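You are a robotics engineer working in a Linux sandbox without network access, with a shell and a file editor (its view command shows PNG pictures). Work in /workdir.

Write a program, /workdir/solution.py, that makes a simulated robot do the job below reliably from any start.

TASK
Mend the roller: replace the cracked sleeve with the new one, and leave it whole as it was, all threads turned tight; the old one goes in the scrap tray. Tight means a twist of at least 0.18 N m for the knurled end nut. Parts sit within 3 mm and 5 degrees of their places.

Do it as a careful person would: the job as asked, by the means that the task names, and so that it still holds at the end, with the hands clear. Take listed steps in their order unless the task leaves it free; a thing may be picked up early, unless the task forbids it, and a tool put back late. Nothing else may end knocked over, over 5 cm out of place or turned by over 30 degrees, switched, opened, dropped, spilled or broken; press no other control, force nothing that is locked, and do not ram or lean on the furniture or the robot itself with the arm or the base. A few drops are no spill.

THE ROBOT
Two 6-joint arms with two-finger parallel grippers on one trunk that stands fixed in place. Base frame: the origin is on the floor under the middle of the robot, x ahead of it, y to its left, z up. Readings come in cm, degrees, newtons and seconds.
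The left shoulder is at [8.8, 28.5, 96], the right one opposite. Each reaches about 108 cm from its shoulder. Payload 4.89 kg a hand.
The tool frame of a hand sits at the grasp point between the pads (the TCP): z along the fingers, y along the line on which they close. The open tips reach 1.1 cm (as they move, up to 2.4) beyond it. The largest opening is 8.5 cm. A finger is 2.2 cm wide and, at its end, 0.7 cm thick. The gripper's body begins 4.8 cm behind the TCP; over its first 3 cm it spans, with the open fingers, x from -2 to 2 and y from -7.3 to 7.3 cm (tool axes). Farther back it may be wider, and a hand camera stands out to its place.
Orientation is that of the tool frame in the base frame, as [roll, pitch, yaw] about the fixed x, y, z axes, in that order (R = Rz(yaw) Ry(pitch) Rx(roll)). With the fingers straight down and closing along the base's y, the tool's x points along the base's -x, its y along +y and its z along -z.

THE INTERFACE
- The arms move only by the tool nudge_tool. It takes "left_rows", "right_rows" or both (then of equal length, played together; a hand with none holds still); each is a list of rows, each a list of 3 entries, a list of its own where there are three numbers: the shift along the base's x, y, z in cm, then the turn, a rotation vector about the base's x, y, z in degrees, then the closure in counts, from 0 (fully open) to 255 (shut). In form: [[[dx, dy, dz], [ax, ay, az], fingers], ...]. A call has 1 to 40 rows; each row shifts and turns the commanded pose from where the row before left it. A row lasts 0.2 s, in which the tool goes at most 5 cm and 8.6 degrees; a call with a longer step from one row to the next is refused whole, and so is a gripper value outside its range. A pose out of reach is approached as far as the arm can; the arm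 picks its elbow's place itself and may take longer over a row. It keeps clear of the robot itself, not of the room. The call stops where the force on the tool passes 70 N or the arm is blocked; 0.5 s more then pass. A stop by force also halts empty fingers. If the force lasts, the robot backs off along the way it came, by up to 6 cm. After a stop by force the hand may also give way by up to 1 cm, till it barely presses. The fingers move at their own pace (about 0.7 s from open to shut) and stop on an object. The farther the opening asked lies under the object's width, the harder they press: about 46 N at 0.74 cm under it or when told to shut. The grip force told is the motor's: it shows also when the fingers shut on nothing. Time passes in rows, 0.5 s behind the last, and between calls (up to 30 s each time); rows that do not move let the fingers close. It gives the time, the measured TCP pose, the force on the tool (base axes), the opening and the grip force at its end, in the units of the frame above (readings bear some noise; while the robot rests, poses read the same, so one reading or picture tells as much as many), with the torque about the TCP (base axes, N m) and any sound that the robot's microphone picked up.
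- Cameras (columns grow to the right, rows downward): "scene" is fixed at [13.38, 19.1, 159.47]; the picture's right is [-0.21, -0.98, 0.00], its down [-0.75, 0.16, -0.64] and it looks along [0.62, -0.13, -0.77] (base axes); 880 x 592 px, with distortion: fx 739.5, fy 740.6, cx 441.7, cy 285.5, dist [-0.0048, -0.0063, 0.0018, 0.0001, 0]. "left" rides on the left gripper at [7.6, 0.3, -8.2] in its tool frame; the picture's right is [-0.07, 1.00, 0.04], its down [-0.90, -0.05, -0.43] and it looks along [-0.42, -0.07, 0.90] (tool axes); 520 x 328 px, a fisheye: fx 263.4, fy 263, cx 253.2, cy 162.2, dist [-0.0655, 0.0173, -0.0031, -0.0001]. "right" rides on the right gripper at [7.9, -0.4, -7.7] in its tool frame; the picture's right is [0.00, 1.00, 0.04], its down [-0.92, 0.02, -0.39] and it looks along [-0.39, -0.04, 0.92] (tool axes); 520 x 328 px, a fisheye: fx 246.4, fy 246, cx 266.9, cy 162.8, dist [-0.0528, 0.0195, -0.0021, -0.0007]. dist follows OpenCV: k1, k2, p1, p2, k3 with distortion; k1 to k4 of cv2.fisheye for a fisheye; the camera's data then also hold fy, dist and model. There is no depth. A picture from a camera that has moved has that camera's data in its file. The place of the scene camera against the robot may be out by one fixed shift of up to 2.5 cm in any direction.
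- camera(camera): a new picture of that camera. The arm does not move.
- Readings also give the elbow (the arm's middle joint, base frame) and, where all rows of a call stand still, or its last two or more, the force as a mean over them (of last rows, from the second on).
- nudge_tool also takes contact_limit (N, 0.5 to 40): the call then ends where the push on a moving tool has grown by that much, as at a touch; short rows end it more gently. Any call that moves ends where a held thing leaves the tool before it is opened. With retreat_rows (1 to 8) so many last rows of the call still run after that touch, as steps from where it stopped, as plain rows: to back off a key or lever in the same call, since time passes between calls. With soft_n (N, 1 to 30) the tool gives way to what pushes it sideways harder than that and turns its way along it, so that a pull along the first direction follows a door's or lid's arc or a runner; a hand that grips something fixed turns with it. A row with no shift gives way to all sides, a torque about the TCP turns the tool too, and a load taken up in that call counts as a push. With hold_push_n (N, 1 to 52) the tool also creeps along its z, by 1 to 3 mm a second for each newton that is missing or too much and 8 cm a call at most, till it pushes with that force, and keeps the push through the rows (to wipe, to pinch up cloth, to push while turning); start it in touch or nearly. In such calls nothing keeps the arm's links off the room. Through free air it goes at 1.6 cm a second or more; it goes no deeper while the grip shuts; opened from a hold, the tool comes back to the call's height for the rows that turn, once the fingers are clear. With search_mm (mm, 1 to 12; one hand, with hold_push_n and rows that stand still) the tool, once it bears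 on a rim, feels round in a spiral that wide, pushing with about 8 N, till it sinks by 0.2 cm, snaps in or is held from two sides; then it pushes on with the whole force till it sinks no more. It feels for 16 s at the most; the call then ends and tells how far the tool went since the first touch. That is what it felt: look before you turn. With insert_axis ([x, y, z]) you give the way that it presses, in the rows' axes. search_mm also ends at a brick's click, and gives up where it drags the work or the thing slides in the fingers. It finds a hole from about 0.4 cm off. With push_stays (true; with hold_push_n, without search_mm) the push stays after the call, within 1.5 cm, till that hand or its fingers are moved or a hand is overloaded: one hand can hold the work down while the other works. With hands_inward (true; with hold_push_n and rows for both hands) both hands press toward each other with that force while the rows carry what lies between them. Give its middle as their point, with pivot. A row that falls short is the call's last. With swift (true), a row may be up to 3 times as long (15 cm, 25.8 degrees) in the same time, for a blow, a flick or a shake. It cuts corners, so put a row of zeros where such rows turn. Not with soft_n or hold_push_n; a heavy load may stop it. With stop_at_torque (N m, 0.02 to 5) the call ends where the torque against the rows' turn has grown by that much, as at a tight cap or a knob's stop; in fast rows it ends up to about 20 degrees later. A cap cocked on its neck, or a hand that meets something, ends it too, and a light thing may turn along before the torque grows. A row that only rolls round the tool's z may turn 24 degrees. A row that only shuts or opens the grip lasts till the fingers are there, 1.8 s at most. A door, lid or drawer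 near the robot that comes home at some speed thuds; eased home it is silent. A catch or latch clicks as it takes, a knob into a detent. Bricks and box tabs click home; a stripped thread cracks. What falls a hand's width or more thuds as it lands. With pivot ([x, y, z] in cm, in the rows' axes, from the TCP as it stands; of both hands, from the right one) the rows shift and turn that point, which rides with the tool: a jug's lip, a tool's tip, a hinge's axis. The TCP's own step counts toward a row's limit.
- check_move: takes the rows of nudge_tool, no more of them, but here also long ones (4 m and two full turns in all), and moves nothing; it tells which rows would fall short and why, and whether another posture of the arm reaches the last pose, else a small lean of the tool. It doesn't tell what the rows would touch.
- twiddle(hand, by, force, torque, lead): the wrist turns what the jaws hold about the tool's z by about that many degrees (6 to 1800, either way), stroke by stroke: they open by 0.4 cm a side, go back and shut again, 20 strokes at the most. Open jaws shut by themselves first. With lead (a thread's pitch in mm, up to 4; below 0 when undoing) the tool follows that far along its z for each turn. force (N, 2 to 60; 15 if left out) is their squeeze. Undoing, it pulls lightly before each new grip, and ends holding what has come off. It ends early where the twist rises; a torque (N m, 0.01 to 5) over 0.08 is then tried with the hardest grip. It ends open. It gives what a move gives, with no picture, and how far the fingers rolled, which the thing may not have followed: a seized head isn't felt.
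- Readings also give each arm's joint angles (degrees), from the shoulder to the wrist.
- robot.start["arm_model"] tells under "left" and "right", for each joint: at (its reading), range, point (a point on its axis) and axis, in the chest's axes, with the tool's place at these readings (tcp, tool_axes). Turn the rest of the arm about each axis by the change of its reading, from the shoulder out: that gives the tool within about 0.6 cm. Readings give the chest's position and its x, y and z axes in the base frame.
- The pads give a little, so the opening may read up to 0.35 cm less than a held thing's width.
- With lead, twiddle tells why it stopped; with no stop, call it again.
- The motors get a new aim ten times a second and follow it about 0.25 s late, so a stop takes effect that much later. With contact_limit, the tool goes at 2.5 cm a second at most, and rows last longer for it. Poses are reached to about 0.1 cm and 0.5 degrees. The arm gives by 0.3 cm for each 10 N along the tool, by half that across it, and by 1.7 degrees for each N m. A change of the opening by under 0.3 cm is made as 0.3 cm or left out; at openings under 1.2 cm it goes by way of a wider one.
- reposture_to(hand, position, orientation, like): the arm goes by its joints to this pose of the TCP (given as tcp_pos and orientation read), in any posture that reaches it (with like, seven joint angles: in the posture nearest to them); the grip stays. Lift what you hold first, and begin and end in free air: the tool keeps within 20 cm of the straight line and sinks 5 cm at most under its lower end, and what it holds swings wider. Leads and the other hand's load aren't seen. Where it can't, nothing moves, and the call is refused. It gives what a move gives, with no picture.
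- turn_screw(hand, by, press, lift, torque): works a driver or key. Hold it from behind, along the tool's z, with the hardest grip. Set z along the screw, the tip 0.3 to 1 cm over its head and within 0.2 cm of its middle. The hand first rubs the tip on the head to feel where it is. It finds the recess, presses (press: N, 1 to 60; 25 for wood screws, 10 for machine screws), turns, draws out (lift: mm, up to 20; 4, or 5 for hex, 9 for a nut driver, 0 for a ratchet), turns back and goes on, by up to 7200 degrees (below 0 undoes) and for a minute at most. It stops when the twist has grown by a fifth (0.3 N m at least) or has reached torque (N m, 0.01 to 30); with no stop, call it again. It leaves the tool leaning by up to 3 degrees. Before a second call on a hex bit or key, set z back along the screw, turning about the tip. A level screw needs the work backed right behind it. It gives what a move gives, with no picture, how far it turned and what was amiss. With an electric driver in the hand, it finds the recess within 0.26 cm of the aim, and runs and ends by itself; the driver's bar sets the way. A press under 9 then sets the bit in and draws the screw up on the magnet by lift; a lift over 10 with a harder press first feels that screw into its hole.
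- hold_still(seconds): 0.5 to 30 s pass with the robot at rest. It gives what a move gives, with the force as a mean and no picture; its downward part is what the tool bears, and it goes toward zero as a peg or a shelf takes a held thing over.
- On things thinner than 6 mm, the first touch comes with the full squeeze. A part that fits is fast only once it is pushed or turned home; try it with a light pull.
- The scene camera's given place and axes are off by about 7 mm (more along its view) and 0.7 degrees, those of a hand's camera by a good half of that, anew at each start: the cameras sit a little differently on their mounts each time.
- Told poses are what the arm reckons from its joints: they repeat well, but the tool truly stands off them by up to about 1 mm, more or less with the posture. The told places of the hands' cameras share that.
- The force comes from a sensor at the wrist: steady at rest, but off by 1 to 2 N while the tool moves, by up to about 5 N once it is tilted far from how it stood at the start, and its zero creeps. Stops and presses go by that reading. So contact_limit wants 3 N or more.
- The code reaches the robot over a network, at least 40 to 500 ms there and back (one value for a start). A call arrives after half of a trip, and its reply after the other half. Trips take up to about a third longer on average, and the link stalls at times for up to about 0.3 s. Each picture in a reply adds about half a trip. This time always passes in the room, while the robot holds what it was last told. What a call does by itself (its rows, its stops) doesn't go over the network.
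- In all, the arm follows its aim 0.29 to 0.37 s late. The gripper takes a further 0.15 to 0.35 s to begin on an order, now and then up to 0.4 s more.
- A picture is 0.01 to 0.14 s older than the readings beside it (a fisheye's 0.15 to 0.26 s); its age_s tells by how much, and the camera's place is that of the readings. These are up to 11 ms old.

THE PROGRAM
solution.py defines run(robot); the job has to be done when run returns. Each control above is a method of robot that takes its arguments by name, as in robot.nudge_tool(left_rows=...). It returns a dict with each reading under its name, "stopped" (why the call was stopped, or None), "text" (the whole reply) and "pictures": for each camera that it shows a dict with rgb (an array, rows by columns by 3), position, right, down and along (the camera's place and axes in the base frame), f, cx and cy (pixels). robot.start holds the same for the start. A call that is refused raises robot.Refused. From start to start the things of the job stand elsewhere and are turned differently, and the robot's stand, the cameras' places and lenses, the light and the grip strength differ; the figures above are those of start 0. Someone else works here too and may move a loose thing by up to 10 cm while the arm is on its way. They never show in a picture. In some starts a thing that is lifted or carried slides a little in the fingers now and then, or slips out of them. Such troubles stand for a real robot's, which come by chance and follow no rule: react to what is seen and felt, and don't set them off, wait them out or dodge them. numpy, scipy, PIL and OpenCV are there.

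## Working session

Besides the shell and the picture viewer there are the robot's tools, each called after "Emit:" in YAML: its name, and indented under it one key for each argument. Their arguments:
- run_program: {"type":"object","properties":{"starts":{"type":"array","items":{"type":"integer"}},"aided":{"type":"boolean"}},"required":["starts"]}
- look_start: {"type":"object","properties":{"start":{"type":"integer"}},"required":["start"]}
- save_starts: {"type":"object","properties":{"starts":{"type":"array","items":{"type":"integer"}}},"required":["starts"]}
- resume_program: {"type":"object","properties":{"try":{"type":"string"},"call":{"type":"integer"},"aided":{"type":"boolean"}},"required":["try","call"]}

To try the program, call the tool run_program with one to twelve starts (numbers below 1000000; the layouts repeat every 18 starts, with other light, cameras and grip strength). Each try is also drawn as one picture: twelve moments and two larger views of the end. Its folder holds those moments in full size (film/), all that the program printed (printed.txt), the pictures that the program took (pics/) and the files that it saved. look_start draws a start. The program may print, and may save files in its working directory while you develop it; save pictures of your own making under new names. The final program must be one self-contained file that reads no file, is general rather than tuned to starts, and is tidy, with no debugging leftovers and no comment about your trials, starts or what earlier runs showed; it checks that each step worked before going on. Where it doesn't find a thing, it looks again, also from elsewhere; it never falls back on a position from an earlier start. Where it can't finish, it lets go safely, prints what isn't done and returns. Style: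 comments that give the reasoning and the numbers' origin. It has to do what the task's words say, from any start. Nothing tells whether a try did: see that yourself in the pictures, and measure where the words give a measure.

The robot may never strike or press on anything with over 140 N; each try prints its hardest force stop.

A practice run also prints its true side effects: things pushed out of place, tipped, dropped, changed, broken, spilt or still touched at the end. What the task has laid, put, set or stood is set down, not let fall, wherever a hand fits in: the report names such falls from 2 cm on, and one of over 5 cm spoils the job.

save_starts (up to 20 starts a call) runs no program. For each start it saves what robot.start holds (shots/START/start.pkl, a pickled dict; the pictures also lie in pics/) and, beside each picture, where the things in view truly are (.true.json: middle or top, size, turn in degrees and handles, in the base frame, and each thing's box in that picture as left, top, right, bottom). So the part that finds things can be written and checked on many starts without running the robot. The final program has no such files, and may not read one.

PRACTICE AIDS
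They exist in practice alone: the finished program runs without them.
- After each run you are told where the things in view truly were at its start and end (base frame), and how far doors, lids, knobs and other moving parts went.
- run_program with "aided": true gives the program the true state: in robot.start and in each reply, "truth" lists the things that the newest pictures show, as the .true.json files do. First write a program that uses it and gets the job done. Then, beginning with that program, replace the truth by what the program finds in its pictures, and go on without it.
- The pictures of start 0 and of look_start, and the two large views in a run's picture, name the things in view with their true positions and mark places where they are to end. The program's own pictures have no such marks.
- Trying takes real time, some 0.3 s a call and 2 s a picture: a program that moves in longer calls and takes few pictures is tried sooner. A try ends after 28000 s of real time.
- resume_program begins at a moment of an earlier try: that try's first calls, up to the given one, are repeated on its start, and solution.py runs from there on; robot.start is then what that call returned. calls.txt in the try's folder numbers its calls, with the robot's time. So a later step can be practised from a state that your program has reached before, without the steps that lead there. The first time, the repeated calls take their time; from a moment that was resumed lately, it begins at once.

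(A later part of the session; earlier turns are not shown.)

```bash
cd /workdir && cat src/50_hand.py src/60_bench.py
```

```text
# --------------------------------------------------------------------------- moving a hand

TOUCH = 4.0  # N: the least contact limit that stays clear of the sensor's error of 1 to 2 N
SPARE_OPENING = 1.8  # cm by which the fingers stand wider than a part that they go over


class Trouble(Exception):
    """A step did not work; the message says what was seen or felt."""


def path_through(poses, step, turn_step):
    """Straight legs through the poses, cut into steps of so many cm and degrees: arrays (points, azimuths, leans)."""
    corners = np.array([[*pose.point, pose.az, pose.lean] for pose in poses])
    path = [corners[:1]]
    for a, b in zip(corners, corners[1:]):
        steps = max(np.linalg.norm((b - a)[:3]) / step, np.linalg.norm((b - a)[3:]) / turn_step)
        path.append(np.linspace(a, b, int(np.ceil(steps - 1e-6)) + 1)[1:])
    path = np.concatenate(path)
    return path[:, :3], path[:, 3], path[:, 4]


class Hand:
    """One arm with its gripper and camera. It keeps the commanded pose, from which all rows count."""

    def __init__(self, robot, side):
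        self.robot, self.side = robot, side
        self.shape = ArmShape(robot.start, side)
        self.reply = robot.start
        self.mount = np.zeros(6)
        self.calibrated = False
        self.closure = self.counts(self.opening)
        self.held = None  # the held part, as a Body in the tool frame
        self.pose = Pose(self.point, 0.0, 0.0)
        self.adopt_measured()

    @staticmethod
    def counts(opening):
        return int(np.clip(round(255 * (1 - opening / FULL_OPENING)), 0, 255))

    def reading(self, name):
        return np.array(self.reply[f"{self.side}_{name}"], float)

    @property
    def point(self):
        return self.reading("tcp_pos")

    @property
    def axes(self):
        return Rotation.from_euler("xyz", self.reading("orientation"), degrees=True).as_matrix()

    @property
    def opening(self):
        return float(self.reading("gripper_width"))

    @property
    def gripping(self):
        # The motor's force also shows when the fingers are shut on nothing; no part is under 0.8 cm thick.
        return self.reading("grasp_force") > 2 and self.opening > 0.4

    def plane(self, point, az=0.0, lean=0.0):
        """The azimuth of the arm's plane, where the wrist's roll is in the middle of its range."""
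        return float(self.shape.solve(point, np.float64(az), np.float64(lean))["plane"])

    def unwound(self, point, az, lean):
        """The pose with its azimuth counted as the wrist gets there: within half a turn of the arm's plane."""
        plane = self.plane(point, az, lean)
        return Pose(point, plane + wrap(az - plane), lean)

    def adopt_measured(self):
        """Count from the measured pose, after a call that has moved the commanded one by itself."""
        self.commanded_axes = axes = self.axes
        az = azimuth(axes[:, 1]) - 90
        lean = np.degrees(np.arctan2(axes[:, 2] @ heading(az), -axes[2, 2]))
        self.pose = self.unwound(self.point, az, lean)

    def call(self, control, **arguments):
        try:
            self.reply = {**self.reply, **control(**arguments)}
        except self.robot.Refused as refusal:
            raise Trouble(f"the robot refused a call: {refusal}") from refusal
        return self.reply["stopped"] or ""

    def play(self, rows, **options):
        return self.call(self.robot.nudge_tool, **{f"{self.side}_rows": rows}, **options)

    def move(self, *targets, step=4.0, turn_step=8.0, **options):
        """Go through the poses in straight legs, by so many cm and degrees a row. Returns why it stopped early."""
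        path = [Pose(*row) for row in zip(*path_through([self.pose, *targets], step, turn_step))][1:] or [self.pose]
        for first in range(0, len(path), 40):
            poses = [self.pose, *path[first:first + 40]]
            axes = [self.commanded_axes, *(tool_axes(p.az, p.lean) for p in poses[1:])]
            rows = [[(b.point - a.point).tolist(),
                     Rotation.from_matrix(after @ before.T).as_rotvec(degrees=True).tolist(), self.closure]
                    for a, b, before, after in zip(poses, poses[1:], axes, axes[1:])]
            stopped = self.play(rows, **options)
            self.pose, self.commanded_axes = poses[-1], axes[-1]
            if "row's line" in stopped and len(targets) == 1 and poses[0][1:] == poses[-1][1:]:
                line = unit(poses[-1].point - poses[0].point)
                self.pose = shifted(poses[0], line * (line @ (self.point - poses[0].point)))
            elif stopped or np.linalg.norm(self.point - self.pose.point) > 0.6:
                self.adopt_measured()
            if self.held and ("left the tool" in stopped or not self.gripping):
                name, self.held = self.held.name, None
                raise Trouble(f"the {name} left the fingers")
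            if stopped:
                return stopped
        return ""

    def rise(self, z):
        """Go straight up to the height z, or as near it as the arm reaches."""
        heights = np.linspace(self.pose.point[2], max(z, self.pose.point[2]), 20)
        poses = [self.pose._replace(point=at_height(self.pose.point, height)) for height in heights]
        self.move([poses[0], *(pose for pose in poses if self.shape.solve(*pose)["spare"] > 0)][-1], step=1.5)

    def lower(self, z, speed=1.0, force=TOUCH):
        """Go straight down to the height z at `speed` cm/s, or until a touch. True if it touched."""
        return bool(self.move(self.pose._replace(point=at_height(self.pose.point, z)),
                              step=0.2 * speed, contact_limit=force))

    def set_opening(self, opening):
        self.closure, self.held = self.counts(opening), None
        self.play([[[0, 0, 0], [0, 0, 0], self.closure]])

    def grasp(self, body, width, firm=False):
        """Close the fingers on a part, and check by the opening that it is this part.

        Only turning needs the firm grip. Else they aim just under the part's width, so that a part
        that slips is not shot out by fingers that snap shut.
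        """
        least, most = (width, width) if width else (min(body.length, 2 * body.radius), np.hypot(body.length, 2 * body.radius))
        self.set_opening(0 if firm else 0.93 * least - 0.42)
        # The pads give by up to 0.35 cm, and the parts are out of round by 5 %.
        if not self.gripping or not 0.94 * least - 0.4 < self.opening < most + 0.3:
            raise Trouble(f"the fingers close to {self.opening:.1f} cm where the {body.name} is {least:.1f} cm wide")
        self.note_held(body.moved(self.axes[:, 1] * (self.axes[:, 1] @ (self.point - body.centre))))

    def let_go(self, spare=SPARE_OPENING):
        self.set_opening(self.opening + spare)

    def note_held(self, body):
        self.held = body._replace(centre=(body.centre - self.point) @ self.axes, axis=body.axis @ self.axes)

    @property
    def load(self):
        """The held part where it is now."""
        return self.held._replace(centre=self.point + self.axes @ self.held.centre, axis=self.axes @ self.held.axis)

    def twiddle(self, **arguments):
        stopped = self.call(self.robot.twiddle, hand=self.side, **arguments)
        self.adopt_measured()
        self.closure = 255 if self.gripping else self.counts(self.opening)
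        return stopped

    def look(self):
        time.sleep(0.25)  # a picture is up to 0.26 s old, and the arm has to be at rest in it
        self.call(self.robot.camera, camera=self.side)
        picture = Picture(self.reply["pictures"][self.side], (self.point, self.axes, self.opening))
        picture.remount(self.mount)
        return picture


# --------------------------------------------------------------------------- planning

# For an upright part: how high over its foot the fingers' lowest corner goes, and its width there.
# The corner stays just above whatever is under the part; the flange is taken by its hub.
GRIPS = {"nut": (0.2, 2.6), "handle": (0.6, 2.55), "collar": (0.15, 2.0), "flange": (0.63, 2.2),
         "old sleeve": (4.7, 5.0), "new sleeve": (4.7, 5.0)}
# From the palm to the fingertips there are 7.2 cm, but the spindle stands 7.5 cm out of the flange's disc
# and 8 cm out of the sleeve. With these leans it passes beside the gripper's body.
SPINDLE_LEANS = {"nut": 0.0, "handle": 0.0, "collar": 0.0, "flange": 25.0, "old sleeve": 45.0, "new sleeve": 45.0}
ANY_ROLL = np.arange(-165.0, 166.0, 15.0)
LEAST_CLEARANCE = 0.3

# A way to take a part: with which hand, the part in its tool frame, its pose, the width between the pads
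# (None if the part may turn as they close), and the level part of the way back out.
Grip = namedtuple("Grip", "hand held pose width aside", defaults=[None, np.zeros(3)])


def opening_for(held):
    """The opening with which the fingers go over a part that is to be held like this."""
    return min(np.ptp(held.rings()[..., 1]) + SPARE_OPENING, FULL_OPENING)


def upright_grip(body, lean):
    """The part in the tool frame when it is gripped standing, with its axis through the pads' low corner."""
    low, width = np.array(GRIPS[body.name]) * body.size
    x = FINGER_HALF_WIDTH * np.clip(lean / 40, -1, 1)
    axis = UP @ tool_axes(0.0, lean)
    crossing = low + (FINGER_HALF_WIDTH - abs(x)) * abs(axis[0])
    return body._replace(centre=np.array([x, 0, tip_reach(width)]) + (body.length / 2 - crossing) * axis, axis=axis)


def fallen_grip(body, az, lean):
    """The part in the tool frame when it is gripped as it lies, as deep as the table lets, and its width there."""
    axes = tool_axes(az, lean)
    if body.name not in ONE_WAY_UP and body.axis @ axes[:, 2] > 0:
        body = body._replace(axis=-body.axis)
    # Where along its axis the part is taken (its widest place), and how far the tips should reach past that.
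    height, depth = {"flange": (0.25, 0.45), "collar": (0.45, 0.45), "nut": (0.8, 0.6), "handle": (2.25, 1.0)}.get(
        body.name, (6.0, 1.4))
    by_ends = abs(body.axis @ axes[:, 1]) > 0.7
    spot_on_axis, width = (body.centre, body.length) if by_ends else (body.at(height), 2 * body.radius)
    x, sine, cosine = 0.25 * np.clip(lean / 30, -1, 1), abs(np.sin(np.radians(lean))), np.cos(np.radians(lean))
    room = spot_on_axis[2] - body.lowest - 0.15
    depth = min(depth, (room - (FINGER_HALF_WIDTH - abs(x)) * sine) / cosine)
    centre = np.array([x, 0, tip_reach(width) - depth]) + (body.centre - spot_on_axis) @ axes
    return body._replace(centre=centre, axis=body.axis @ axes), width


def upright_lean(held):
    """The lean at which a held part stands upright."""
    return np.degrees(np.arctan2(-held.axis[0], -held.axis[2]))


def righting_lean(held, lean):
    """The lean at which to put down a part that was taken at `lean`, so that it ends upright or nearer to that."""
    turn = wrap(upright_lean(held) - lean)
    if abs(turn) < 135:
        return lean + turn
    # Near the table the hand has some 110 degrees of lean. That lays an upside-down nut on its side,
    # and takes the flange far enough past its edge to settle on its disc.
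    return lean - np.copysign(110 if held.name == "flange" else 90, lean)


def pose_with(held, centre, az, lean):
    """The pose that has the held part's middle at `centre`."""
    return Pose(centre - tool_axes(az, lean) @ held.centre, az, lean)


def hang(held, lean):
    """How far the lowest point of a held part, or of the fingers, is under the part's middle."""
    up = UP @ tool_axes(0.0, lean)
    corner = tip_reach(np.ptp(held.rings()[..., 1])) * up[2] - FINGER_HALF_WIDTH * abs(up[0])
    return held.centre @ up - min((held.rings() @ up).min(), corner)


class Bench:
    """What is known of the table, and which poses and paths keep an arm clear of it."""

    def __init__(self, foot, size):
        self.foot, self.size = foot, size  # the spindle's axis on the table top, and the roller's size factor
        self.stack = ["old sleeve", "flange", "collar", "handle", "nut"]
        self.loose = {}  # name: Body, for the parts that are off the spindle and not in a hand
        self.last_seen = {}
        self.fixed = self.tray_rim = self.free_places = np.zeros((0, 3))
        self.tray = self.table_edges = self.lane = None

    @property
    def roller(self):
        return roller_bodies(self.foot, self.size, self.stack)

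    @property
    def tip_z(self):
        return self.foot[2] + TIP_HEIGHT * self.size

    def seated(self, name):
        return Body.standing(name, self.foot + UP * self.size * SEATS[name], self.size)

    def bodies(self, but=None):
        return [*self.roller, *(body for body in self.loose.values() if body.name != but)]

    def forget(self, name):
        self.last_seen[name] = self.loose.pop(name).centre

    def map_table(self, bare, to_things):
        """Note the table's edge, as far as it is seen, and the places where parts may be parked."""
        self.table_edges = ConvexHull(bare[:, :2]).equations
        self.free_places = bare[(to_things > 3.5) & (self.to_edge(bare) > 6) & (level_distance(bare, self.foot) < 32)]
        # The roller's side that is farthest from the edge stays free: there the parts go up and down.
        ring = self.foot + 10 * heading(np.arange(0, 360, 10.0))
        self.lane = ring[self.to_edge(ring).argmax()]
        self.avoid(self.lane)

    def to_edge(self, points):
        return -(points[..., :2] @ self.table_edges[:, :2].T + self.table_edges[:, 2]).max(-1)

    def avoid(self, place):
        """Park nothing within 7 cm of a place any more."""
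        self.free_places = self.free_places[level_distance(self.free_places, place) > 7]

    def loose_points(self, but=None):
        return np.concatenate([self.tray_rim, *(body.surface() for body in self.loose.values() if body.name != but)])

    def in_tray(self, name):
        """Whether a part rests on the tray's floor, with its middle well inside the rim."""
        if name not in self.loose or self.loose[name].lowest > self.foot[2] + 1:
            return False
        middle = tuple(map(float, self.loose[name].centre[:2]))
        return cv2.pointPolygonTest(self.tray_rim[:, :2].astype(np.float32), middle, True) > 2

    def clearance(self, hand, points, az, lean, opening, at=None, held=None, graze=0.0):
        """For arrays of poses, the least distance of the arm and its load to anything; -100 out of reach.

        `at` names what the fingers work on and so may be near: "roller" or a loose part.
        The pads count as farther off by `graze`.
        """
        centres, radii, posture = hand.shape.spheres(points, az, lean, opening)
        over_plate = level_distance(centres, self.foot) < 7
        over_table = (centres[..., 2] - self.foot[2] - PLATE_HEIGHT * over_plate - radii)[:, PAD_SPHERES:].min(1)
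        if held:
            heights = np.linspace(-0.35, 0.35, 3)[:, None] * held.length
            local = np.einsum("nij,kj->nki", posture["axes"], held.centre + heights * held.axis)
            centres = np.concatenate([centres, points[:, None] + local], 1)
            radii = np.r_[radii, [held.radius + 0.3] * 3]
        things = np.concatenate([self.fixed, self.loose_points(but=at)])
        gaps = cKDTree(np.concatenate([b.surface() for b in self.roller])).query(centres, distance_upper_bound=10)[0]
        if at == "roller":
            gaps[:, :GRIPPER_SPHERES] = np.inf
        if len(things):
            gaps = np.minimum(gaps, cKDTree(things).query(centres, distance_upper_bound=10)[0])
        gaps[:, :PAD_SPHERES] += graze
        reached = (posture["spare"] > 0) & (abs(posture["roll"]) < 171)  # the last joint ends at 175 degrees
        return np.where(reached, np.minimum((gaps - radii).min(1), over_table + 0.2).clip(max=4.0), -100.0)

    def best_pose(self, hand, held, centres, lean, rise, at, azimuths=None, costs=0.0, next_lean=None, placing=False):
        """The clearest pose that has the part `held` at one of `centres`, free for `rise` cm above; or None.

        `costs` has a row for each centre and a column for each azimuth. With next_lean, the hand must also fit
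        there with that lean, to take the part again.
        """
        centres = np.atleast_2d(centres)
        planes = np.array([hand.plane(centre) for centre in centres])[:, None]
        rolls = ANY_ROLL + 0 * planes if azimuths is None else wrap(np.array(azimuths) - planes)
        az = (planes + rolls).ravel()
        points = np.repeat(centres, rolls.shape[1], 0) - tool_axes(az, lean + 0 * az) @ held.centre
        trials = [(up, lean) for up in np.linspace(0, rise, 2 + int(rise / 6))]
        if next_lean is not None:
            trials += [(1, next_lean), (6, next_lean)]
        gaps = np.min([self.clearance(hand, points + up * UP, az, angle + 0 * az, opening_for(held), at,
                                      held if placing else None) for up, angle in trials], 0)
        posture = hand.shape.solve(points, az, lean + 0 * az)
        score = (np.minimum(gaps, 2.5) + np.minimum(posture["spare"], 4) / 4 - abs(posture["roll"]) / 120
                 - (costs + 0 * rolls).ravel())
        best = np.argmax(np.where(gaps >= LEAST_CLEARANCE, score, -np.inf))
        return hand.unwound(points[best], az[best], lean) if gaps[best] >= LEAST_CLEARANCE else None

    def spindle_pose(self, hand, held):
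        """A pose with the held part in its seat, from which it can go straight up and off; or None."""
        seat = self.seated(held.name)
        # The hand passes down beside the spindle and on to the part's place, so its bulk should be on that side.
        place = self.tray if held.name == "old sleeve" else self.last_seen.get(held.name, self.lane)
        side = unit(heading(azimuth(self.lane - self.foot)) + 0.7 * heading(azimuth(place - self.foot)))
        azimuths = hand.plane(seat.centre) + ANY_ROLL
        return self.best_pose(hand, held, seat.centre, upright_lean(held), self.tip_z + 3.5 - seat.lowest, "roller",
                              azimuths, 2.5 * ramp(heading(azimuths) @ side, -0.1, 0.8))

    def tray_pose(self, hand, held, lean):
        """A pose with the held part on the tray's floor, at its middle if that is free and in reach; or None."""
        offsets = np.array([np.zeros(3), *heading(np.arange(0, 360, 60.0)), *2 * heading(np.arange(0, 360, 45.0))])
        centres = self.tray + offsets + UP * (TRAY_FLOOR + hang(held, lean))
        costs = np.linalg.norm(offsets, axis=1, keepdims=True)
        return self.best_pose(hand, held, centres, lean, 7, held.name, None, costs, placing=True)

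    def grips(self, hand, body, lean):
        """The clear ways to take a loose part squarely across its axis with this lean."""
        if body.axis[2] > 0.99:
            options = [(upright_grip(body, lean), GRIPS[body.name][1] * body.size, None)]
        elif body.axis[2] < -0.99:
            options = [(*fallen_grip(body, 0.0, lean), None)]
        else:
            options = [(*fallen_grip(body, az, lean), [az]) for az in azimuth(body.axis) + np.array([0, 180])]
        poses = [self.best_pose(hand, held, body.centre, lean, 5, body.name, azimuths) for held, _, azimuths in options]
        return [Grip(hand, held, pose, width) for (held, width, _), pose in zip(options, poses) if pose]

    def cramped_grips(self, hand, body):
        """Ways to get a part that has rolled up against something, the best first.

        They may be askew, have the part near one finger or near the pads' edge, and come in along the fingers.
        """
        found = []
        for lean, az in itertools.product((0.0, -25, 25, -45, 45, -60), azimuth(body.axis) + np.arange(0, 360, 15)):
            held, aside = fallen_grip(body, az, lean)[0], -0.08 * lean * heading(az)
            held = held.moved(-held.centre * (0, 1, 0))
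            play = (opening_for(held) - np.ptp(held.rings()[..., 1])) / 2 - 0.2
            skew = abs(held.axis[1]) * np.hypot(held.axis[0], held.axis[2])
            offsets = np.array(list(itertools.product((0, -0.6, 0.6), (0, -play, play), [0])))
            points = body.centre - (held.centre + offsets) @ tool_axes(az, lean).T
            ways = (points[:, None] + np.array([0, 0.25, 0.6, 1.1])[:, None] * (4 * UP + aside)).reshape(-1, 3)
            gaps = self.clearance(hand, ways, np.full(len(ways), az), np.full(len(ways), lean), opening_for(held),
                                  body.name, graze=0.6).reshape(len(points), -1).min(1)
            scores = np.minimum(gaps, 1.2) - skew - 0.2 * np.linalg.norm(offsets, axis=1)
            k = scores.argmax()
            if play > 0 and gaps[k] > LEAST_CLEARANCE:
                found.append((scores[k], Grip(hand, held.moved(offsets[k]), hand.unwound(points[k], az, lean), None, aside)))
        return [grip for _, grip in sorted(found, key=lambda option: -option[0])]

    def parking_spots(self, hand, name):
        """Free places on the table where this hand can take a part from above, with their costs."""
        points = self.free_places[cKDTree(self.loose_points(but=name)[:, :2]).query(self.free_places[:, :2])[0] > 6]
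        # Near the roller and on the arm's side of it, but far from the edge: a part that falls bounces and rolls.
        costs = (0.06 * level_distance(points, self.foot) + 0.02 * level_distance(points, hand.shape.base)
                 - 0.08 * np.minimum(self.to_edge(points), 22))
        planes = hand.shape.solve(points, 0 * costs, 0 * costs)["plane"]
        fits = np.min([self.clearance(hand, points + 2.5 * UP + shift, planes, 0 * costs, 5.0, name)
                       for shift in (0, 2 * heading(planes), 12 * UP)], 0) > 1.5
        order = np.flatnonzero(fits)[np.argsort(costs[fits])]
        order = np.r_[order[:60:4], order[60::16]]
        return points[order], costs[order]

    def view_poses(self, hand, body):
        """Up to three clear poses from which the camera sees a place closely, as far apart as can be."""
        az, lean, away = (grid.ravel() for grid in np.meshgrid(hand.plane(body.centre) + ANY_ROLL, (15.0, 0, 35, -25, -50), (0, 5)))
        axes = tool_axes(az, lean)
        eyes = body.centre - (15 + body.length / 2 + away)[:, None] * (axes @ unit(CAMERA_AIM))
        points = eyes - axes @ CAMERA_PLACE
        points[:, 2] = np.maximum(points[:, 2], body.highest + 4.5)
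        eyes = points + axes @ CAMERA_PLACE
        usable = self.clearance(hand, points, az, lean, FULL_OPENING) > 1.5
        for k in np.flatnonzero(usable):
            usable[k] = not any(other.hides(body.centre[None], eyes[k])[0] for other in self.roller)
        planes = hand.shape.solve(points, az, lean)["plane"]
        apart, poses = np.full(len(az), 16.0), []
        for _ in range(min(3, usable.sum())):
            k = np.argmax(np.where(usable, apart - abs(lean - 15) / 8 - away / 2 - abs(az - planes) / 200, -np.inf))
            poses.append(hand.unwound(points[k], az[k], lean[k]))
            apart = np.minimum(apart, np.linalg.norm(eyes - eyes[k], axis=1))
        return sorted(poses, key=lambda pose: pose.az)

    def drop_risk(self, held, poses):
        """A measure of the harm that a slip may do along a path, in cm of carrying just over the table."""
        points, az, lean = path_through(poses, 1.0, 5.0)
        centres = points + tool_axes(az, lean) @ held.centre
        fall = np.maximum(centres[:, 2] - held.length / 2 - self.foot[2], 0)
        # A fallen part is taken to roll about 0.6 of its fall, and to be thrown off what it lands on.
        rolls_off = np.exp(-np.maximum(self.to_edge(centres), 0) / (0.6 * fall + 1))
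        hits = ramp(-cKDTree(self.loose_points()[:, :2]).query(centres[:, :2])[0], -held.radius - 2, -held.radius)
        return np.sum(1 + fall * (rolls_off + 0.3 * hits))

    def carrying_routes(self, held, low, high):
        """Paths for a part from near the table to over the spindle: low, then up beside it. The least risky first."""
        places = [low.point + tool_axes(low.az, low.lean) @ held.centre,
                  *(self.foot + radius * heading(az) for radius in (9, 13) for az in np.arange(0, 360, 20.0))]
        top, bottom = (pose.point[2] + tool_axes(pose.az, pose.lean)[2] @ held.centre for pose in (high, low))
        routes = [[low, shifted(low, rise * UP),
                   *(pose_with(held, at_height(place, z), az, high.lean) for z in (bottom + rise, top)), high]
                  for place in places for rise in (0, 3, 7) for az in (high.az, low.az, high.az - 60, high.az + 60)]
        return sorted(routes, key=lambda poses: self.drop_risk(held, poses))

    def route(self, hand, goal):
        """Poses that lead to the goal: straight if that is clear, else over the lowest level that is."""
        start = hand.pose

        def gaps(*poses):
            return self.clearance(hand, *path_through(poses, 1.0, 5.0), opening, None, hand.held)

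        def raised(pose, z):
            """The pose as near under the height z as it can go straight up."""
            clear = gaps(pose, pose._replace(point=at_height(pose.point, max(z, pose.point[2]))))
            steps = np.argmax(np.r_[clear < min(clear[0] - 0.2, 1.5), True]) - 1
            return shifted(pose, UP * max(z - pose.point[2], 0) * steps / max(len(clear) - 1, 1))

        def routes():
            if hand.held and goal.point[2] > start.point[2] + 10:
                yield from (poses[1:] for poses in self.carrying_routes(hand.held, start, goal))
            if hand.held and start.point[2] > goal.point[2] + 10:
                yield from (poses[-2::-1] for poses in self.carrying_routes(hand.held, goal, start))
            yield [goal]
            top = max(start.point[2], goal.point[2])
            for z in [top, *(z for z in self.foot[2] + np.array([11, 16, 24, 30, 35, 41]) if z > top)]:
                a, b = raised(start, z), raised(goal, z)
                yield [a, b, goal]
                # Half way the hand may point straight down and be nearer the shoulder, where it turns freely.
                middle = at_height((a.point + b.point) / 2, z)
                inward = unit((hand.shape.base - middle) * (1, 1, 0))
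                yield from ([a, Pose(middle + pull * inward, (a.az + b.az) / 2, 0.0), b, goal] for pull in (0, 12, 24))
            # Failing these, detours are drawn at random: up from each end, aside, and upright in between.
            chance = np.random.default_rng(0)
            for _ in range(150):
                a, b = (raised(pose, pose.point[2] + chance.uniform(0, 30)) for pose in (start, goal))
                z = self.foot[2] + chance.uniform(12, 42)
                c, d = (pose._replace(point=at_height(pose.point + inward * chance.uniform(0, 20) + chance.normal(0, 5, 3), z),
                                      lean=pose.lean * chance.integers(2)) for pose in (a, b))
                yield [a, c, d, b, goal]

        opening = max(hand.opening, FULL_OPENING * (1 - hand.closure / 255))
        # A path keeps 1.5 cm from everything. Only within 7 cm of an end that is tighter may it be as tight.
        ends = [(pose.point, max(gaps(pose)[0] - 0.2, -1.5)) for pose in (start, goal)]
        best, best_gap = None, LEAST_CLEARANCE
        for poses in routes():
            points, clear = path_through([start, *poses], 1.0, 5.0)[0], gaps(start, *poses)
            excused = np.any([(np.linalg.norm(points - end, axis=1) < 7) & (clear >= gap) for end, gap in ends], 0)
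            gap = clear[~excused].min(initial=1.5)
            if gap >= 1.5:
                return poses
            if gap > best_gap:
                best, best_gap = poses, gap
        if best is None:
            raise Trouble(f"the {hand.side} arm has no clear path to {goal.point.round(1)}")
        return best
```

```bash
cd /workdir && cat dev/build.sh && ls dev && cat src/00_head.py src/10_picture.py src/20_arm.py src/30_spot.py src/35_calib.py
```

```text
cd /workdir; cat src/*.py dev/rec.py dev/main_dev.py "$@" > solution.py; python3 -m py_compile solution.py; date
base.py
build.sh
cache
cache.py
cam.py
cfg.py
e1.py
e2.py
e3.py
e4.py
e5.py
ed.py
inject.py
lib.py
main_dev.py
mont.py
rec.py
rep.py
short.sh
t1.py
t10.py
t11.py
t12.py
t13.py
t14.py
t15.py
t16.py
t17.py
t18.py
t19.py
t2.py
t20.py
t21.py
t22.py
t23.py
t24.py
t25.py
t26.py
t27.py
t28.py
t29.py
t3.py
t4.py
t5.py
t6.py
t7.py
t8.py
t9.py
"""Replace the cracked sleeve of the spindle roller."""

import itertools
import time
from collections import namedtuple
from contextlib import suppress
from functools import cached_property

import cv2
import numpy as np
from scipy import ndimage
from scipy.optimize import least_squares
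from scipy.spatial import ConvexHull, cKDTree
from scipy.spatial.transform import Rotation

UP = np.array([0.0, 0.0, 1.0])


# --------------------------------------------------------------------------- pictures


def unit(v):
    return v / np.maximum(np.linalg.norm(v, axis=-1, keepdims=True), 1e-12)


def heading(degrees):
    """Level unit vector(s) at an azimuth."""
    a = np.radians(degrees)
    return np.stack([np.cos(a), np.sin(a), np.zeros_like(a)], -1)


def azimuth(v):
    return np.degrees(np.arctan2(v[..., 1], v[..., 0]))


def wrap(degrees):
    return (degrees + 180.0) % 360.0 - 180.0


def at_height(point, z):
    return np.array([point[0], point[1], z], float)


def level_distance(a, b):
    return np.linalg.norm((a - b)[..., :2], axis=-1)


def level_grid(centre, radius, step):
    """A square grid of points round centre, at its height: rows along x, columns along y."""
    ticks = np.arange(-round(radius / step), round(radius / step) + 1) * step
    x, y = np.meshgrid(ticks, ticks, indexing="ij")
    return np.stack([x, y, np.zeros_like(x)], -1) + centre


def sample(image, pixels):
    """Bilinear values of an image at an array of (column, row) pairs of any shape."""
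    flat = np.asarray(pixels, np.float32).reshape(-1, 2)
    # cv2.remap takes maps of under 32767 a side, so the list is folded into a block.
    block = np.pad(flat, ((0, 256 - len(flat) % 256), (0, 0))).reshape(-1, 256, 2)
    values = cv2.remap(image, block, None, cv2.INTER_LINEAR, borderMode=cv2.BORDER_REPLICATE)
    return values.reshape(-1, *image.shape[2:])[:len(flat)].reshape(*pixels.shape[:-1], *image.shape[2:])


def ramp(value, low, high):
    return np.clip((value - low) / (high - low), 0.0, 1.0)


class Picture:
    """One camera picture with its lens, its place, and the fingers that hide part of it."""

    def __init__(self, data, tool=None):
        self.data = data
        self.rgb = np.asarray(data["rgb"], np.uint8)
        self.tool = tool  # (TCP, tool axes, opening) of the hand that carries the camera
        self.told_position = np.array(data["position"], float)
        self.told_axes = Rotation.from_matrix([data["right"], data["down"], data["along"]]).as_matrix()
        self.focal = np.array([data["f"], data.get("fy", data["f"])])
        self.middle = np.array([data["cx"], data["cy"]])
        self.dist = np.array(data.get("dist", np.zeros(5)), float)
        self.fisheye = data.get("model") == "fisheye"
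        self.remount(np.zeros(6))

    def remount(self, mount):
        """Apply the mount's error: a shift (cm) and a turn (radians) in the camera's own axes."""
        self.position = self.told_position + mount[:3] @ self.told_axes
        self.axes = Rotation.from_rotvec(mount[3:]).as_matrix() @ self.told_axes
        self.__dict__.pop("open_view", None)

    def project(self, points):
        q = (points - self.position) @ self.axes.T
        d = self.dist
        if self.fisheye:
            r = np.hypot(q[..., 0], q[..., 1]) + 1e-9
            angle = np.arctan2(r, q[..., 2])
            a2 = np.minimum(angle, 1.4) ** 2  # the lens polynomial folds back outside the view
            xy = q[..., :2] * (angle * (1 + a2 * (d[0] + a2 * (d[1] + a2 * (d[2] + a2 * d[3])))) / r)[..., None]
        else:
            xy = q[..., :2] / np.maximum(q[..., 2:], 1e-3)
            x, y = np.clip(xy[..., 0], -1, 1), np.clip(xy[..., 1], -1, 1)
            r2 = x * x + y * y
            xy = xy * (1 + r2 * (d[0] + r2 * (d[1] + r2 * d[4])))[..., None] + np.stack(
                [2 * d[2] * x * y + d[3] * (r2 + 2 * x * x), d[2] * (r2 + 2 * y * y) + 2 * d[3] * x * y], -1)
        return xy * self.focal + self.middle

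    def bearings(self, pixels):
        """Unit rays, in the camera's axes, through pixels."""
        xy = ((pixels - self.middle) / self.focal).reshape(-1, 1, 2)
        undistort = cv2.fisheye.undistortPoints if self.fisheye else cv2.undistortPoints
        xy = undistort(xy, np.eye(3), self.dist).reshape(-1, 2)
        return unit(np.c_[xy, np.ones(len(xy))])

    @cached_property
    def open_view(self):
        """1 where a pixel shows the room: not the frame's edge, the fisheye's dark rim or the own fingers."""
        rows, columns = self.rgb.shape[:2]
        mask = np.zeros((rows, columns), np.uint8)
        mask[2:-2, 2:-2] = 1
        if self.fisheye:
            v, u = np.mgrid[:rows, :columns]
            mask[np.hypot(u - self.middle[0], v - self.middle[1]) > 0.48 * columns] = 0
        if self.tool is not None:
            tcp, axes, opening = self.tool
            for corners in finger_blocks(opening):
                outline = self.project(tcp + corners @ axes.T).round().astype(np.int32)
                cv2.fillConvexPoly(mask, cv2.convexHull(outline), 0)
        return mask.astype(np.float32)

    def shows(self, pixels):
        return sample(self.open_view, pixels) > 0.99

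    @cached_property
    def smooth(self):
        """The picture with its grain calmed, for edge finding."""
        return cv2.GaussianBlur(self.rgb.astype(np.float32), (0, 0), 0.6)

    @cached_property
    def edges(self):
        """For each pixel and each of 12 directions of the normal: +0.65 on a clear edge, -0.35 on none, 0 if hidden."""
        down, right = np.gradient(self.smooth, axis=(0, 1))
        change = np.stack([np.linalg.norm(right * x + down * y, axis=-1) for x, y, _ in heading(np.arange(12) * 15.0)], -1)
        # What changes along the line too is grain or another thing's edge.
        clear = np.sqrt(ramp(change - np.roll(change, 6, -1), 2, 25))
        return ((clear - 0.35) * self.open_view[..., None]).astype(np.float32)

    @cached_property
    def colours(self):
        """How much each pixel belongs (0 to 1) to each colour that the job's things have."""
        # The colour cast is taken from the bright, nearly grey pixels: the table and the leaflet.
        pixels = self.smooth[::4, ::4].reshape(-1, 3) + 1
        pixels = pixels[pixels.min(1) > 70]
        cast = np.ones(3, np.float32)
        for tolerance in (0.3, 0.15, 0.08):
            even = pixels / cast
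            grey = pixels[np.ptp(even, axis=1) < tolerance * even.max(1)]
            if len(grey) > 50:
                cast = np.median(grey / grey.mean(1, keepdims=True), 0)
        hue, sat, value = cv2.split(cv2.cvtColor(self.smooth / cast / 255, cv2.COLOR_RGB2HSV))

        def band(middle, half_width, least_sat):
            return (ramp(-abs(wrap(hue - middle)), -half_width - 6, -half_width)
                    * ramp(sat, least_sat - 0.15, least_sat) * ramp(value, 0.08, 0.16))

        return {"blue": band(218, 24, 0.45), "bright blue": band(218, 24, 0.65), "red": band(0, 16, 0.5),
                "wood": band(24, 16, 0.55), "pale wood": band(24, 16, 0.35), "brass": band(46, 12, 0.45),
                "black": ramp(-value, -0.42, -0.28) * ramp(-sat * value, -0.14, -0.07),
                "grey": ramp(-sat, -0.18, -0.10) * ramp(value, 0.2, 0.3)}


# --------------------------------------------------------------------------- the arms' shape

# Every grip keeps the closing line level, so a pose is a point and two angles (degrees): the fingers lean
# by `lean` from straight down toward the azimuth `az`, and the hand's camera looks toward that azimuth.
Pose = namedtuple("Pose", "point az lean")

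FULL_OPENING = 8.5
FINGER_HALF_WIDTH = 1.1
# About where a hand camera sits in the tool frame, and a sight line of it that passes clear of the fingers.
CAMERA_PLACE, CAMERA_AIM = np.array([7.7, 0, -8.0]), np.array([-0.3, 0, 0.95])
PAD_SPHERES, GRIPPER_SPHERES = 10, 15  # so many of an arm's first spheres cover the pads, and all up to the palm


def tool_axes(az, lean):
    """The tool's x, y and z as columns, for one pose or for arrays of them."""
    ahead, lean = heading(az), np.radians(np.asarray(lean, float))[..., None]
    z = np.sin(lean) * ahead - np.cos(lean) * UP
    x = -np.cos(lean) * ahead - np.sin(lean) * UP
    return np.stack([x, np.cross(z, x), z], -1)


def shifted(pose, shift):
    return pose._replace(point=pose.point + shift)


def tip_reach(opening):
    """How far the tips reach past the TCP: they swing on 5.7 cm links, from 1.1 cm open to 2.4 cm shut."""
    return np.sqrt(5.7 ** 2 - (opening / 2 - 0.6) ** 2) - 3.28


def finger_blocks(opening):
    """Corners, in the tool frame, of boxes round each finger's pad and its linkage."""
    inner, tip = opening / 2, tip_reach(opening)
    for side in (-1, 1):
        pad = itertools.product((-1.2, 1.2), (inner - 0.05, inner + 1.2), (tip + 0.1, tip - 3.9))
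        knuckle = itertools.product((-2.1, 2.1), (inner - 0.1, inner + 3.4), (tip - 3.4, tip - 5.5))
        root = itertools.product((-2.1, 2.1), (min(inner, 1.0), 7.3), (-8.0,))
        yield np.array(list(pad)) * (1, side, 1)
        yield np.array([*knuckle, *root]) * (1, side, 1)


class ArmShape:
    """Reach and bulk of one arm, in the elbow-up posture in which it starts."""

    def __init__(self, start, side):
        model = start["arm_model"][side]
        points = np.array(model["point"]) + start["chest position"]
        self.base, shoulder, _, elbow, wrist1, wrist2, flange = points
        across, tool_z = unit(wrist2 - wrist1), np.array(model["tool_axes"])[2]
        tcp = np.array(model["tcp"]) + start["chest position"]
        self.inward = np.sign(np.cross(flange - self.base, across)[2])
        self.offset = (wrist2 - self.base) @ across
        self.shoulder_offset = np.linalg.norm(shoulder - self.base)
        self.upper = np.linalg.norm(np.cross(elbow - shoulder, across))
        self.fore = np.linalg.norm(wrist1 - elbow)
        self.wrist = (np.linalg.norm(wrist2 - wrist1), np.linalg.norm(np.cross(flange - wrist2, tool_z)),
                      abs((tcp - wrist2) @ tool_z))

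    def solve(self, point, az, lean):
        """Closed-form posture for arrays of poses: the joints' places, the wrist's roll, the reach to spare."""
        axes = tool_axes(az, lean)
        wrist3 = point - self.wrist[2] * axes[..., 2]
        out = wrist3 - self.base
        radius = np.maximum(np.hypot(out[..., 0], out[..., 1]), self.offset + 1)
        plane = azimuth(out) - self.inward * np.degrees(np.arcsin(self.offset / radius))
        left = heading(plane + 90)
        link = np.cross(axes[..., 2], left)
        upright = np.linalg.norm(link, axis=-1)  # 0 where the wrist is singular
        link = unit(link)
        wrist2 = wrist3 - self.wrist[1] * link
        across = self.inward * left
        wrist1 = wrist2 - self.wrist[0] * across
        shoulder = self.base + (self.offset - self.wrist[0]) * across
        span = np.linalg.norm(wrist1 - shoulder, axis=-1, keepdims=True)
        along = (span ** 2 + self.upper ** 2 - self.fore ** 2) / (2 * span)
        line = (wrist1 - shoulder) / span
        elbow = shoulder + along * line + np.sqrt(np.maximum(self.upper ** 2 - along ** 2, 0)) * np.cross(line, left)
        roll = np.degrees(np.arctan2(-np.sum(link * axes[..., 1], -1), -np.sum(link * axes[..., 0], -1)))
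        # Usable: 1 cm short of a straight elbow, not folded up, and 30 degrees off the wrist's singularity.
        spare = np.minimum.reduce([self.upper + self.fore - 1 - span[..., 0], span[..., 0] - 25,
                                   radius - 25, 50 * (upright - 0.5)])
        return dict(axes=axes, across=across, shoulder=shoulder, elbow=elbow, wrist1=wrist1, wrist2=wrist2,
                    wrist3=wrist3, link=link, plane=plane, roll=roll, spare=spare)

    def spheres(self, point, az, lean, opening):
        """Spheres that cover the hand and the arm: centres (pose, sphere, xyz), radii, and the posture.

        The links' radii (4.3 to 5.5 cm), the camera (a 2.5 cm cube) and the box across from it (5.4 cm out)
        are measured in pictures of the robot. The links end in square shoulders, so their spheres are
        0.7 cm larger and run on past the joints.
        """
        j = self.solve(point, az, lean)
        inner, tip = opening / 2, tip_reach(opening)
        finger = [*((x, inner + 0.35, tip - back, 0.6) for x in (-0.55, 0.55) for back in (0.55, 1.5)),
                  (0, inner + 0.6, tip - 2.7, 1.2), (0, inner + 1.5, tip - 5.3, 2.0), (0, 0.6 * inner + 2.7, -7.0, 2.3)]
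        hand = np.array([(x, side * y, z, radius) for x, y, z, radius in finger for side in (-1, 1)]
                        + [(0, 0, -7.5, 2.8), (8.5, 0, -9.4, 2.2), (5.5, 0, -11, 1.5), (-3.6, 0, -10, 2.8),
                           *[(0, 0, z, 4.3) for z in (-12, -15, -18, -21, -24, -26.5)]])
        centres = [point[:, None] + np.einsum("nij,kj->nki", j["axes"], hand[:, :3])]
        radii = list(hand[:, 3])
        upper_side = (self.shoulder_offset - self.offset + self.wrist[0]) * j["across"]
        for a, b, count, radius in [(j["wrist3"], j["wrist2"] - 2.5 * j["link"], 5, 5.0),
                                    (j["wrist2"], j["wrist1"] - 2.5 * j["across"], 6, 5.0),
                                    (j["wrist1"] + 4 * unit(j["wrist1"] - j["elbow"]), j["elbow"], 12, 5.5),
                                    (j["elbow"] + upper_side, j["shoulder"] + upper_side, 8, 6.2)]:
            centres.append(a[:, None] + np.linspace(0, 1, count)[:, None] * (b - a)[:, None])
            radii += [radius] * count
        return np.concatenate(centres, 1), np.array(radii), j


# --------------------------------------------------------------------------- finding things roughly

# Colour patterns of the standing things: (colour, weight, points), each point as (sideways, toward the
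# camera, up) in cm from the thing's foot. A negative weight marks where that colour must end.
ROLLER_PATTERN = [
    ("blue", 1, [(0, 1.5, 2), (-3, 1, 0.5), (3, 1, 0.5), (0, 3.2, 0.5)]),
    ("wood", 1, [(s, 1.8, z) for s in (-1.3, 1.3) for z in (8, 10, 12)]),
    ("wood", 1, [(0, 1.1, 17.5), (0, 1.1, 19.3)]),
    ("wood", -1, [(s, 0, z) for s in (-3.6, 3.6) for z in (8, 12)]),
    ("blue", -1, [(-7.5, 0, 0), (7.5, 0, 0), (0, 7.5, 0)])]
SLEEVE_PATTERN = [
    ("bright blue", 1, [(s, 1.6, z) for s in (-1.6, 0, 1.6) for z in (1, 4, 6.5)] + [(-1.6, -1, 7.7), (1.6, -1, 7.7)]),
    ("blue", -1, [(s, 0, z) for s in (-3.3, 3.3) for z in (0.5, 4, 7.5)] + [(0, 3.6, 0), (0, -3.8, 7.7)])]
TRAY_PATTERN = [
    ("red", 1, [(*heading(a)[:2] * r, 1.5) for a in range(0, 360, 45) for r in (2.5, 4.8)]),
    ("grey", 1, [(*heading(a)[:2] * 11, 1.5) for a in range(0, 360, 30)])]


def pattern_map(picture, pattern, feet):
    """How well (0 to 1) the picture shows the pattern standing at each foot point; NaN where it is hidden."""
    toward = unit((picture.position - feet) * (1, 1, 0))
    frame = np.stack([np.cross(UP, toward), toward, np.broadcast_to(UP, toward.shape)], -2)
    score = np.ones(feet.shape[:-1])
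    for colour, weight, points in pattern:
        pixels = picture.project(feet[..., None, :] + np.array(points, float) @ frame)
        shown = picture.shows(pixels)
        share = (sample(picture.colours[colour], pixels) * shown).sum(-1) / np.maximum(shown.sum(-1), 1)
        score *= np.where(shown.mean(-1) >= 0.5, 0.1 + 0.9 * share, np.nan) if weight > 0 else 1 - 0.9 * share
    return score


def spot(pictures, pattern, centre, radius, step=0.8):
    """The foot point within a square round centre that the pictures agree on best, and its score."""
    feet = level_grid(centre, radius, step)
    maps = np.array([pattern_map(picture, pattern, feet) for picture in pictures])
    seen = np.isfinite(maps).sum(0)
    # A place that only few of the pictures show counts less: a drawing can fool one view, but not several.
    score = np.nansum(maps, 0) / np.maximum(seen, min(2, len(pictures)))
    best = np.unravel_index(ndimage.gaussian_filter(score, 0.6 / step).argmax(), score.shape)
    return feet[best], score[best]


# --------------------------------------------------------------------------- a hand camera's mount


class Matches:
    """Spots that pairs of pictures from one hand camera have in common."""

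    def __init__(self, pictures):
        self.pictures = pictures
        sift = cv2.SIFT_create(1200, contrastThreshold=0.012, enable_precise_upscale=True)
        found = []
        for picture in pictures:
            # 12 px of margin: the fingers' outline is itself off by the mount's error.
            mask = cv2.erode(picture.open_view.astype(np.uint8), np.ones((25, 25), np.uint8))
            keys, looks = sift.detectAndCompute(cv2.cvtColor(picture.rgb, cv2.COLOR_RGB2GRAY), mask)
            found.append((picture.bearings(np.array([k.pt for k in keys])), unit(np.sqrt(looks))))
        views, bearings = [], []
        for i, j in itertools.combinations(range(len(pictures)), 2):
            a, b = found[i][0] @ pictures[i].axes, found[j][0] @ pictures[j].axes
            baseline = pictures[j].position - pictures[i].position
            # Only spots whose rays nearly meet are compared; 1.2 cm and 0.03 rad cover the mount's error.
            miss = abs(unit(np.cross(a, baseline)) @ b.T)
            distance = np.sqrt(np.maximum(2 - 2 * found[i][1] @ found[j][1].T, 0))
            distance[miss > 0.03 + min(1.2 / np.linalg.norm(baseline), 0.05)] = 2
            best, (first, second) = distance.argmin(1), np.partition(distance, 1, axis=1)[:, :2].T
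            good = np.flatnonzero((first < np.minimum(0.8 * second, 0.5))
                                  & (distance.argmin(0)[best] == np.arange(len(a))))
            views += [(i, j)] * len(good)
            bearings.append(np.stack([found[i][0][good], found[j][0][best[good]]], 1))
        self.views, self.bearings = np.array(views), np.concatenate(bearings)

    def meet(self):
        """Where each pair of rays passes closest, by how many pixels they miss, and the sine between them."""
        origins = np.array([p.position for p in self.pictures])[self.views]
        rays = np.einsum("nki,nkij->nkj", self.bearings, np.array([p.axes for p in self.pictures])[self.views])
        baseline = origins[:, 1] - origins[:, 0]
        normal = np.cross(rays[:, 0], rays[:, 1])
        spans = np.cross(baseline[:, None], rays)
        miss = np.sum(normal * baseline, 1) / np.sqrt(np.sum(spans ** 2, (1, 2))) * self.pictures[0].focal[0]
        depth = np.sum(spans[:, 1] * normal, 1) / np.sum(normal ** 2 + 1e-12, 1)
        return origins[:, 0] + depth[:, None] * rays[:, 0], miss, np.linalg.norm(normal, axis=1) * np.sign(depth)

    def remount(self, mount):
        for picture in self.pictures:
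            picture.remount(mount)

    def misses(self, mount):
        """The rays' misses with this mount, and the mount against its stated spread (0.3 cm, 0.4 degrees)."""
        self.remount(mount)
        return np.r_[self.meet()[1], 0.1 * mount / MOUNT_SPREAD]

    def best_mount(self):
        mount = np.zeros(6)
        for tolerance in (3.0, 1.0, 0.4):
            mount = least_squares(self.misses, mount, loss="cauchy", f_scale=tolerance, x_scale=MOUNT_SPREAD).x
        self.remount(mount)
        return mount

    def cloud(self):
        """The well measured spots, in the base frame."""
        points, miss, sine = self.meet()
        return points[(abs(miss) < 0.7) & (sine > 0.12)]


MOUNT_SPREAD = np.array([0.3] * 3 + [np.radians(0.4)] * 3)
```

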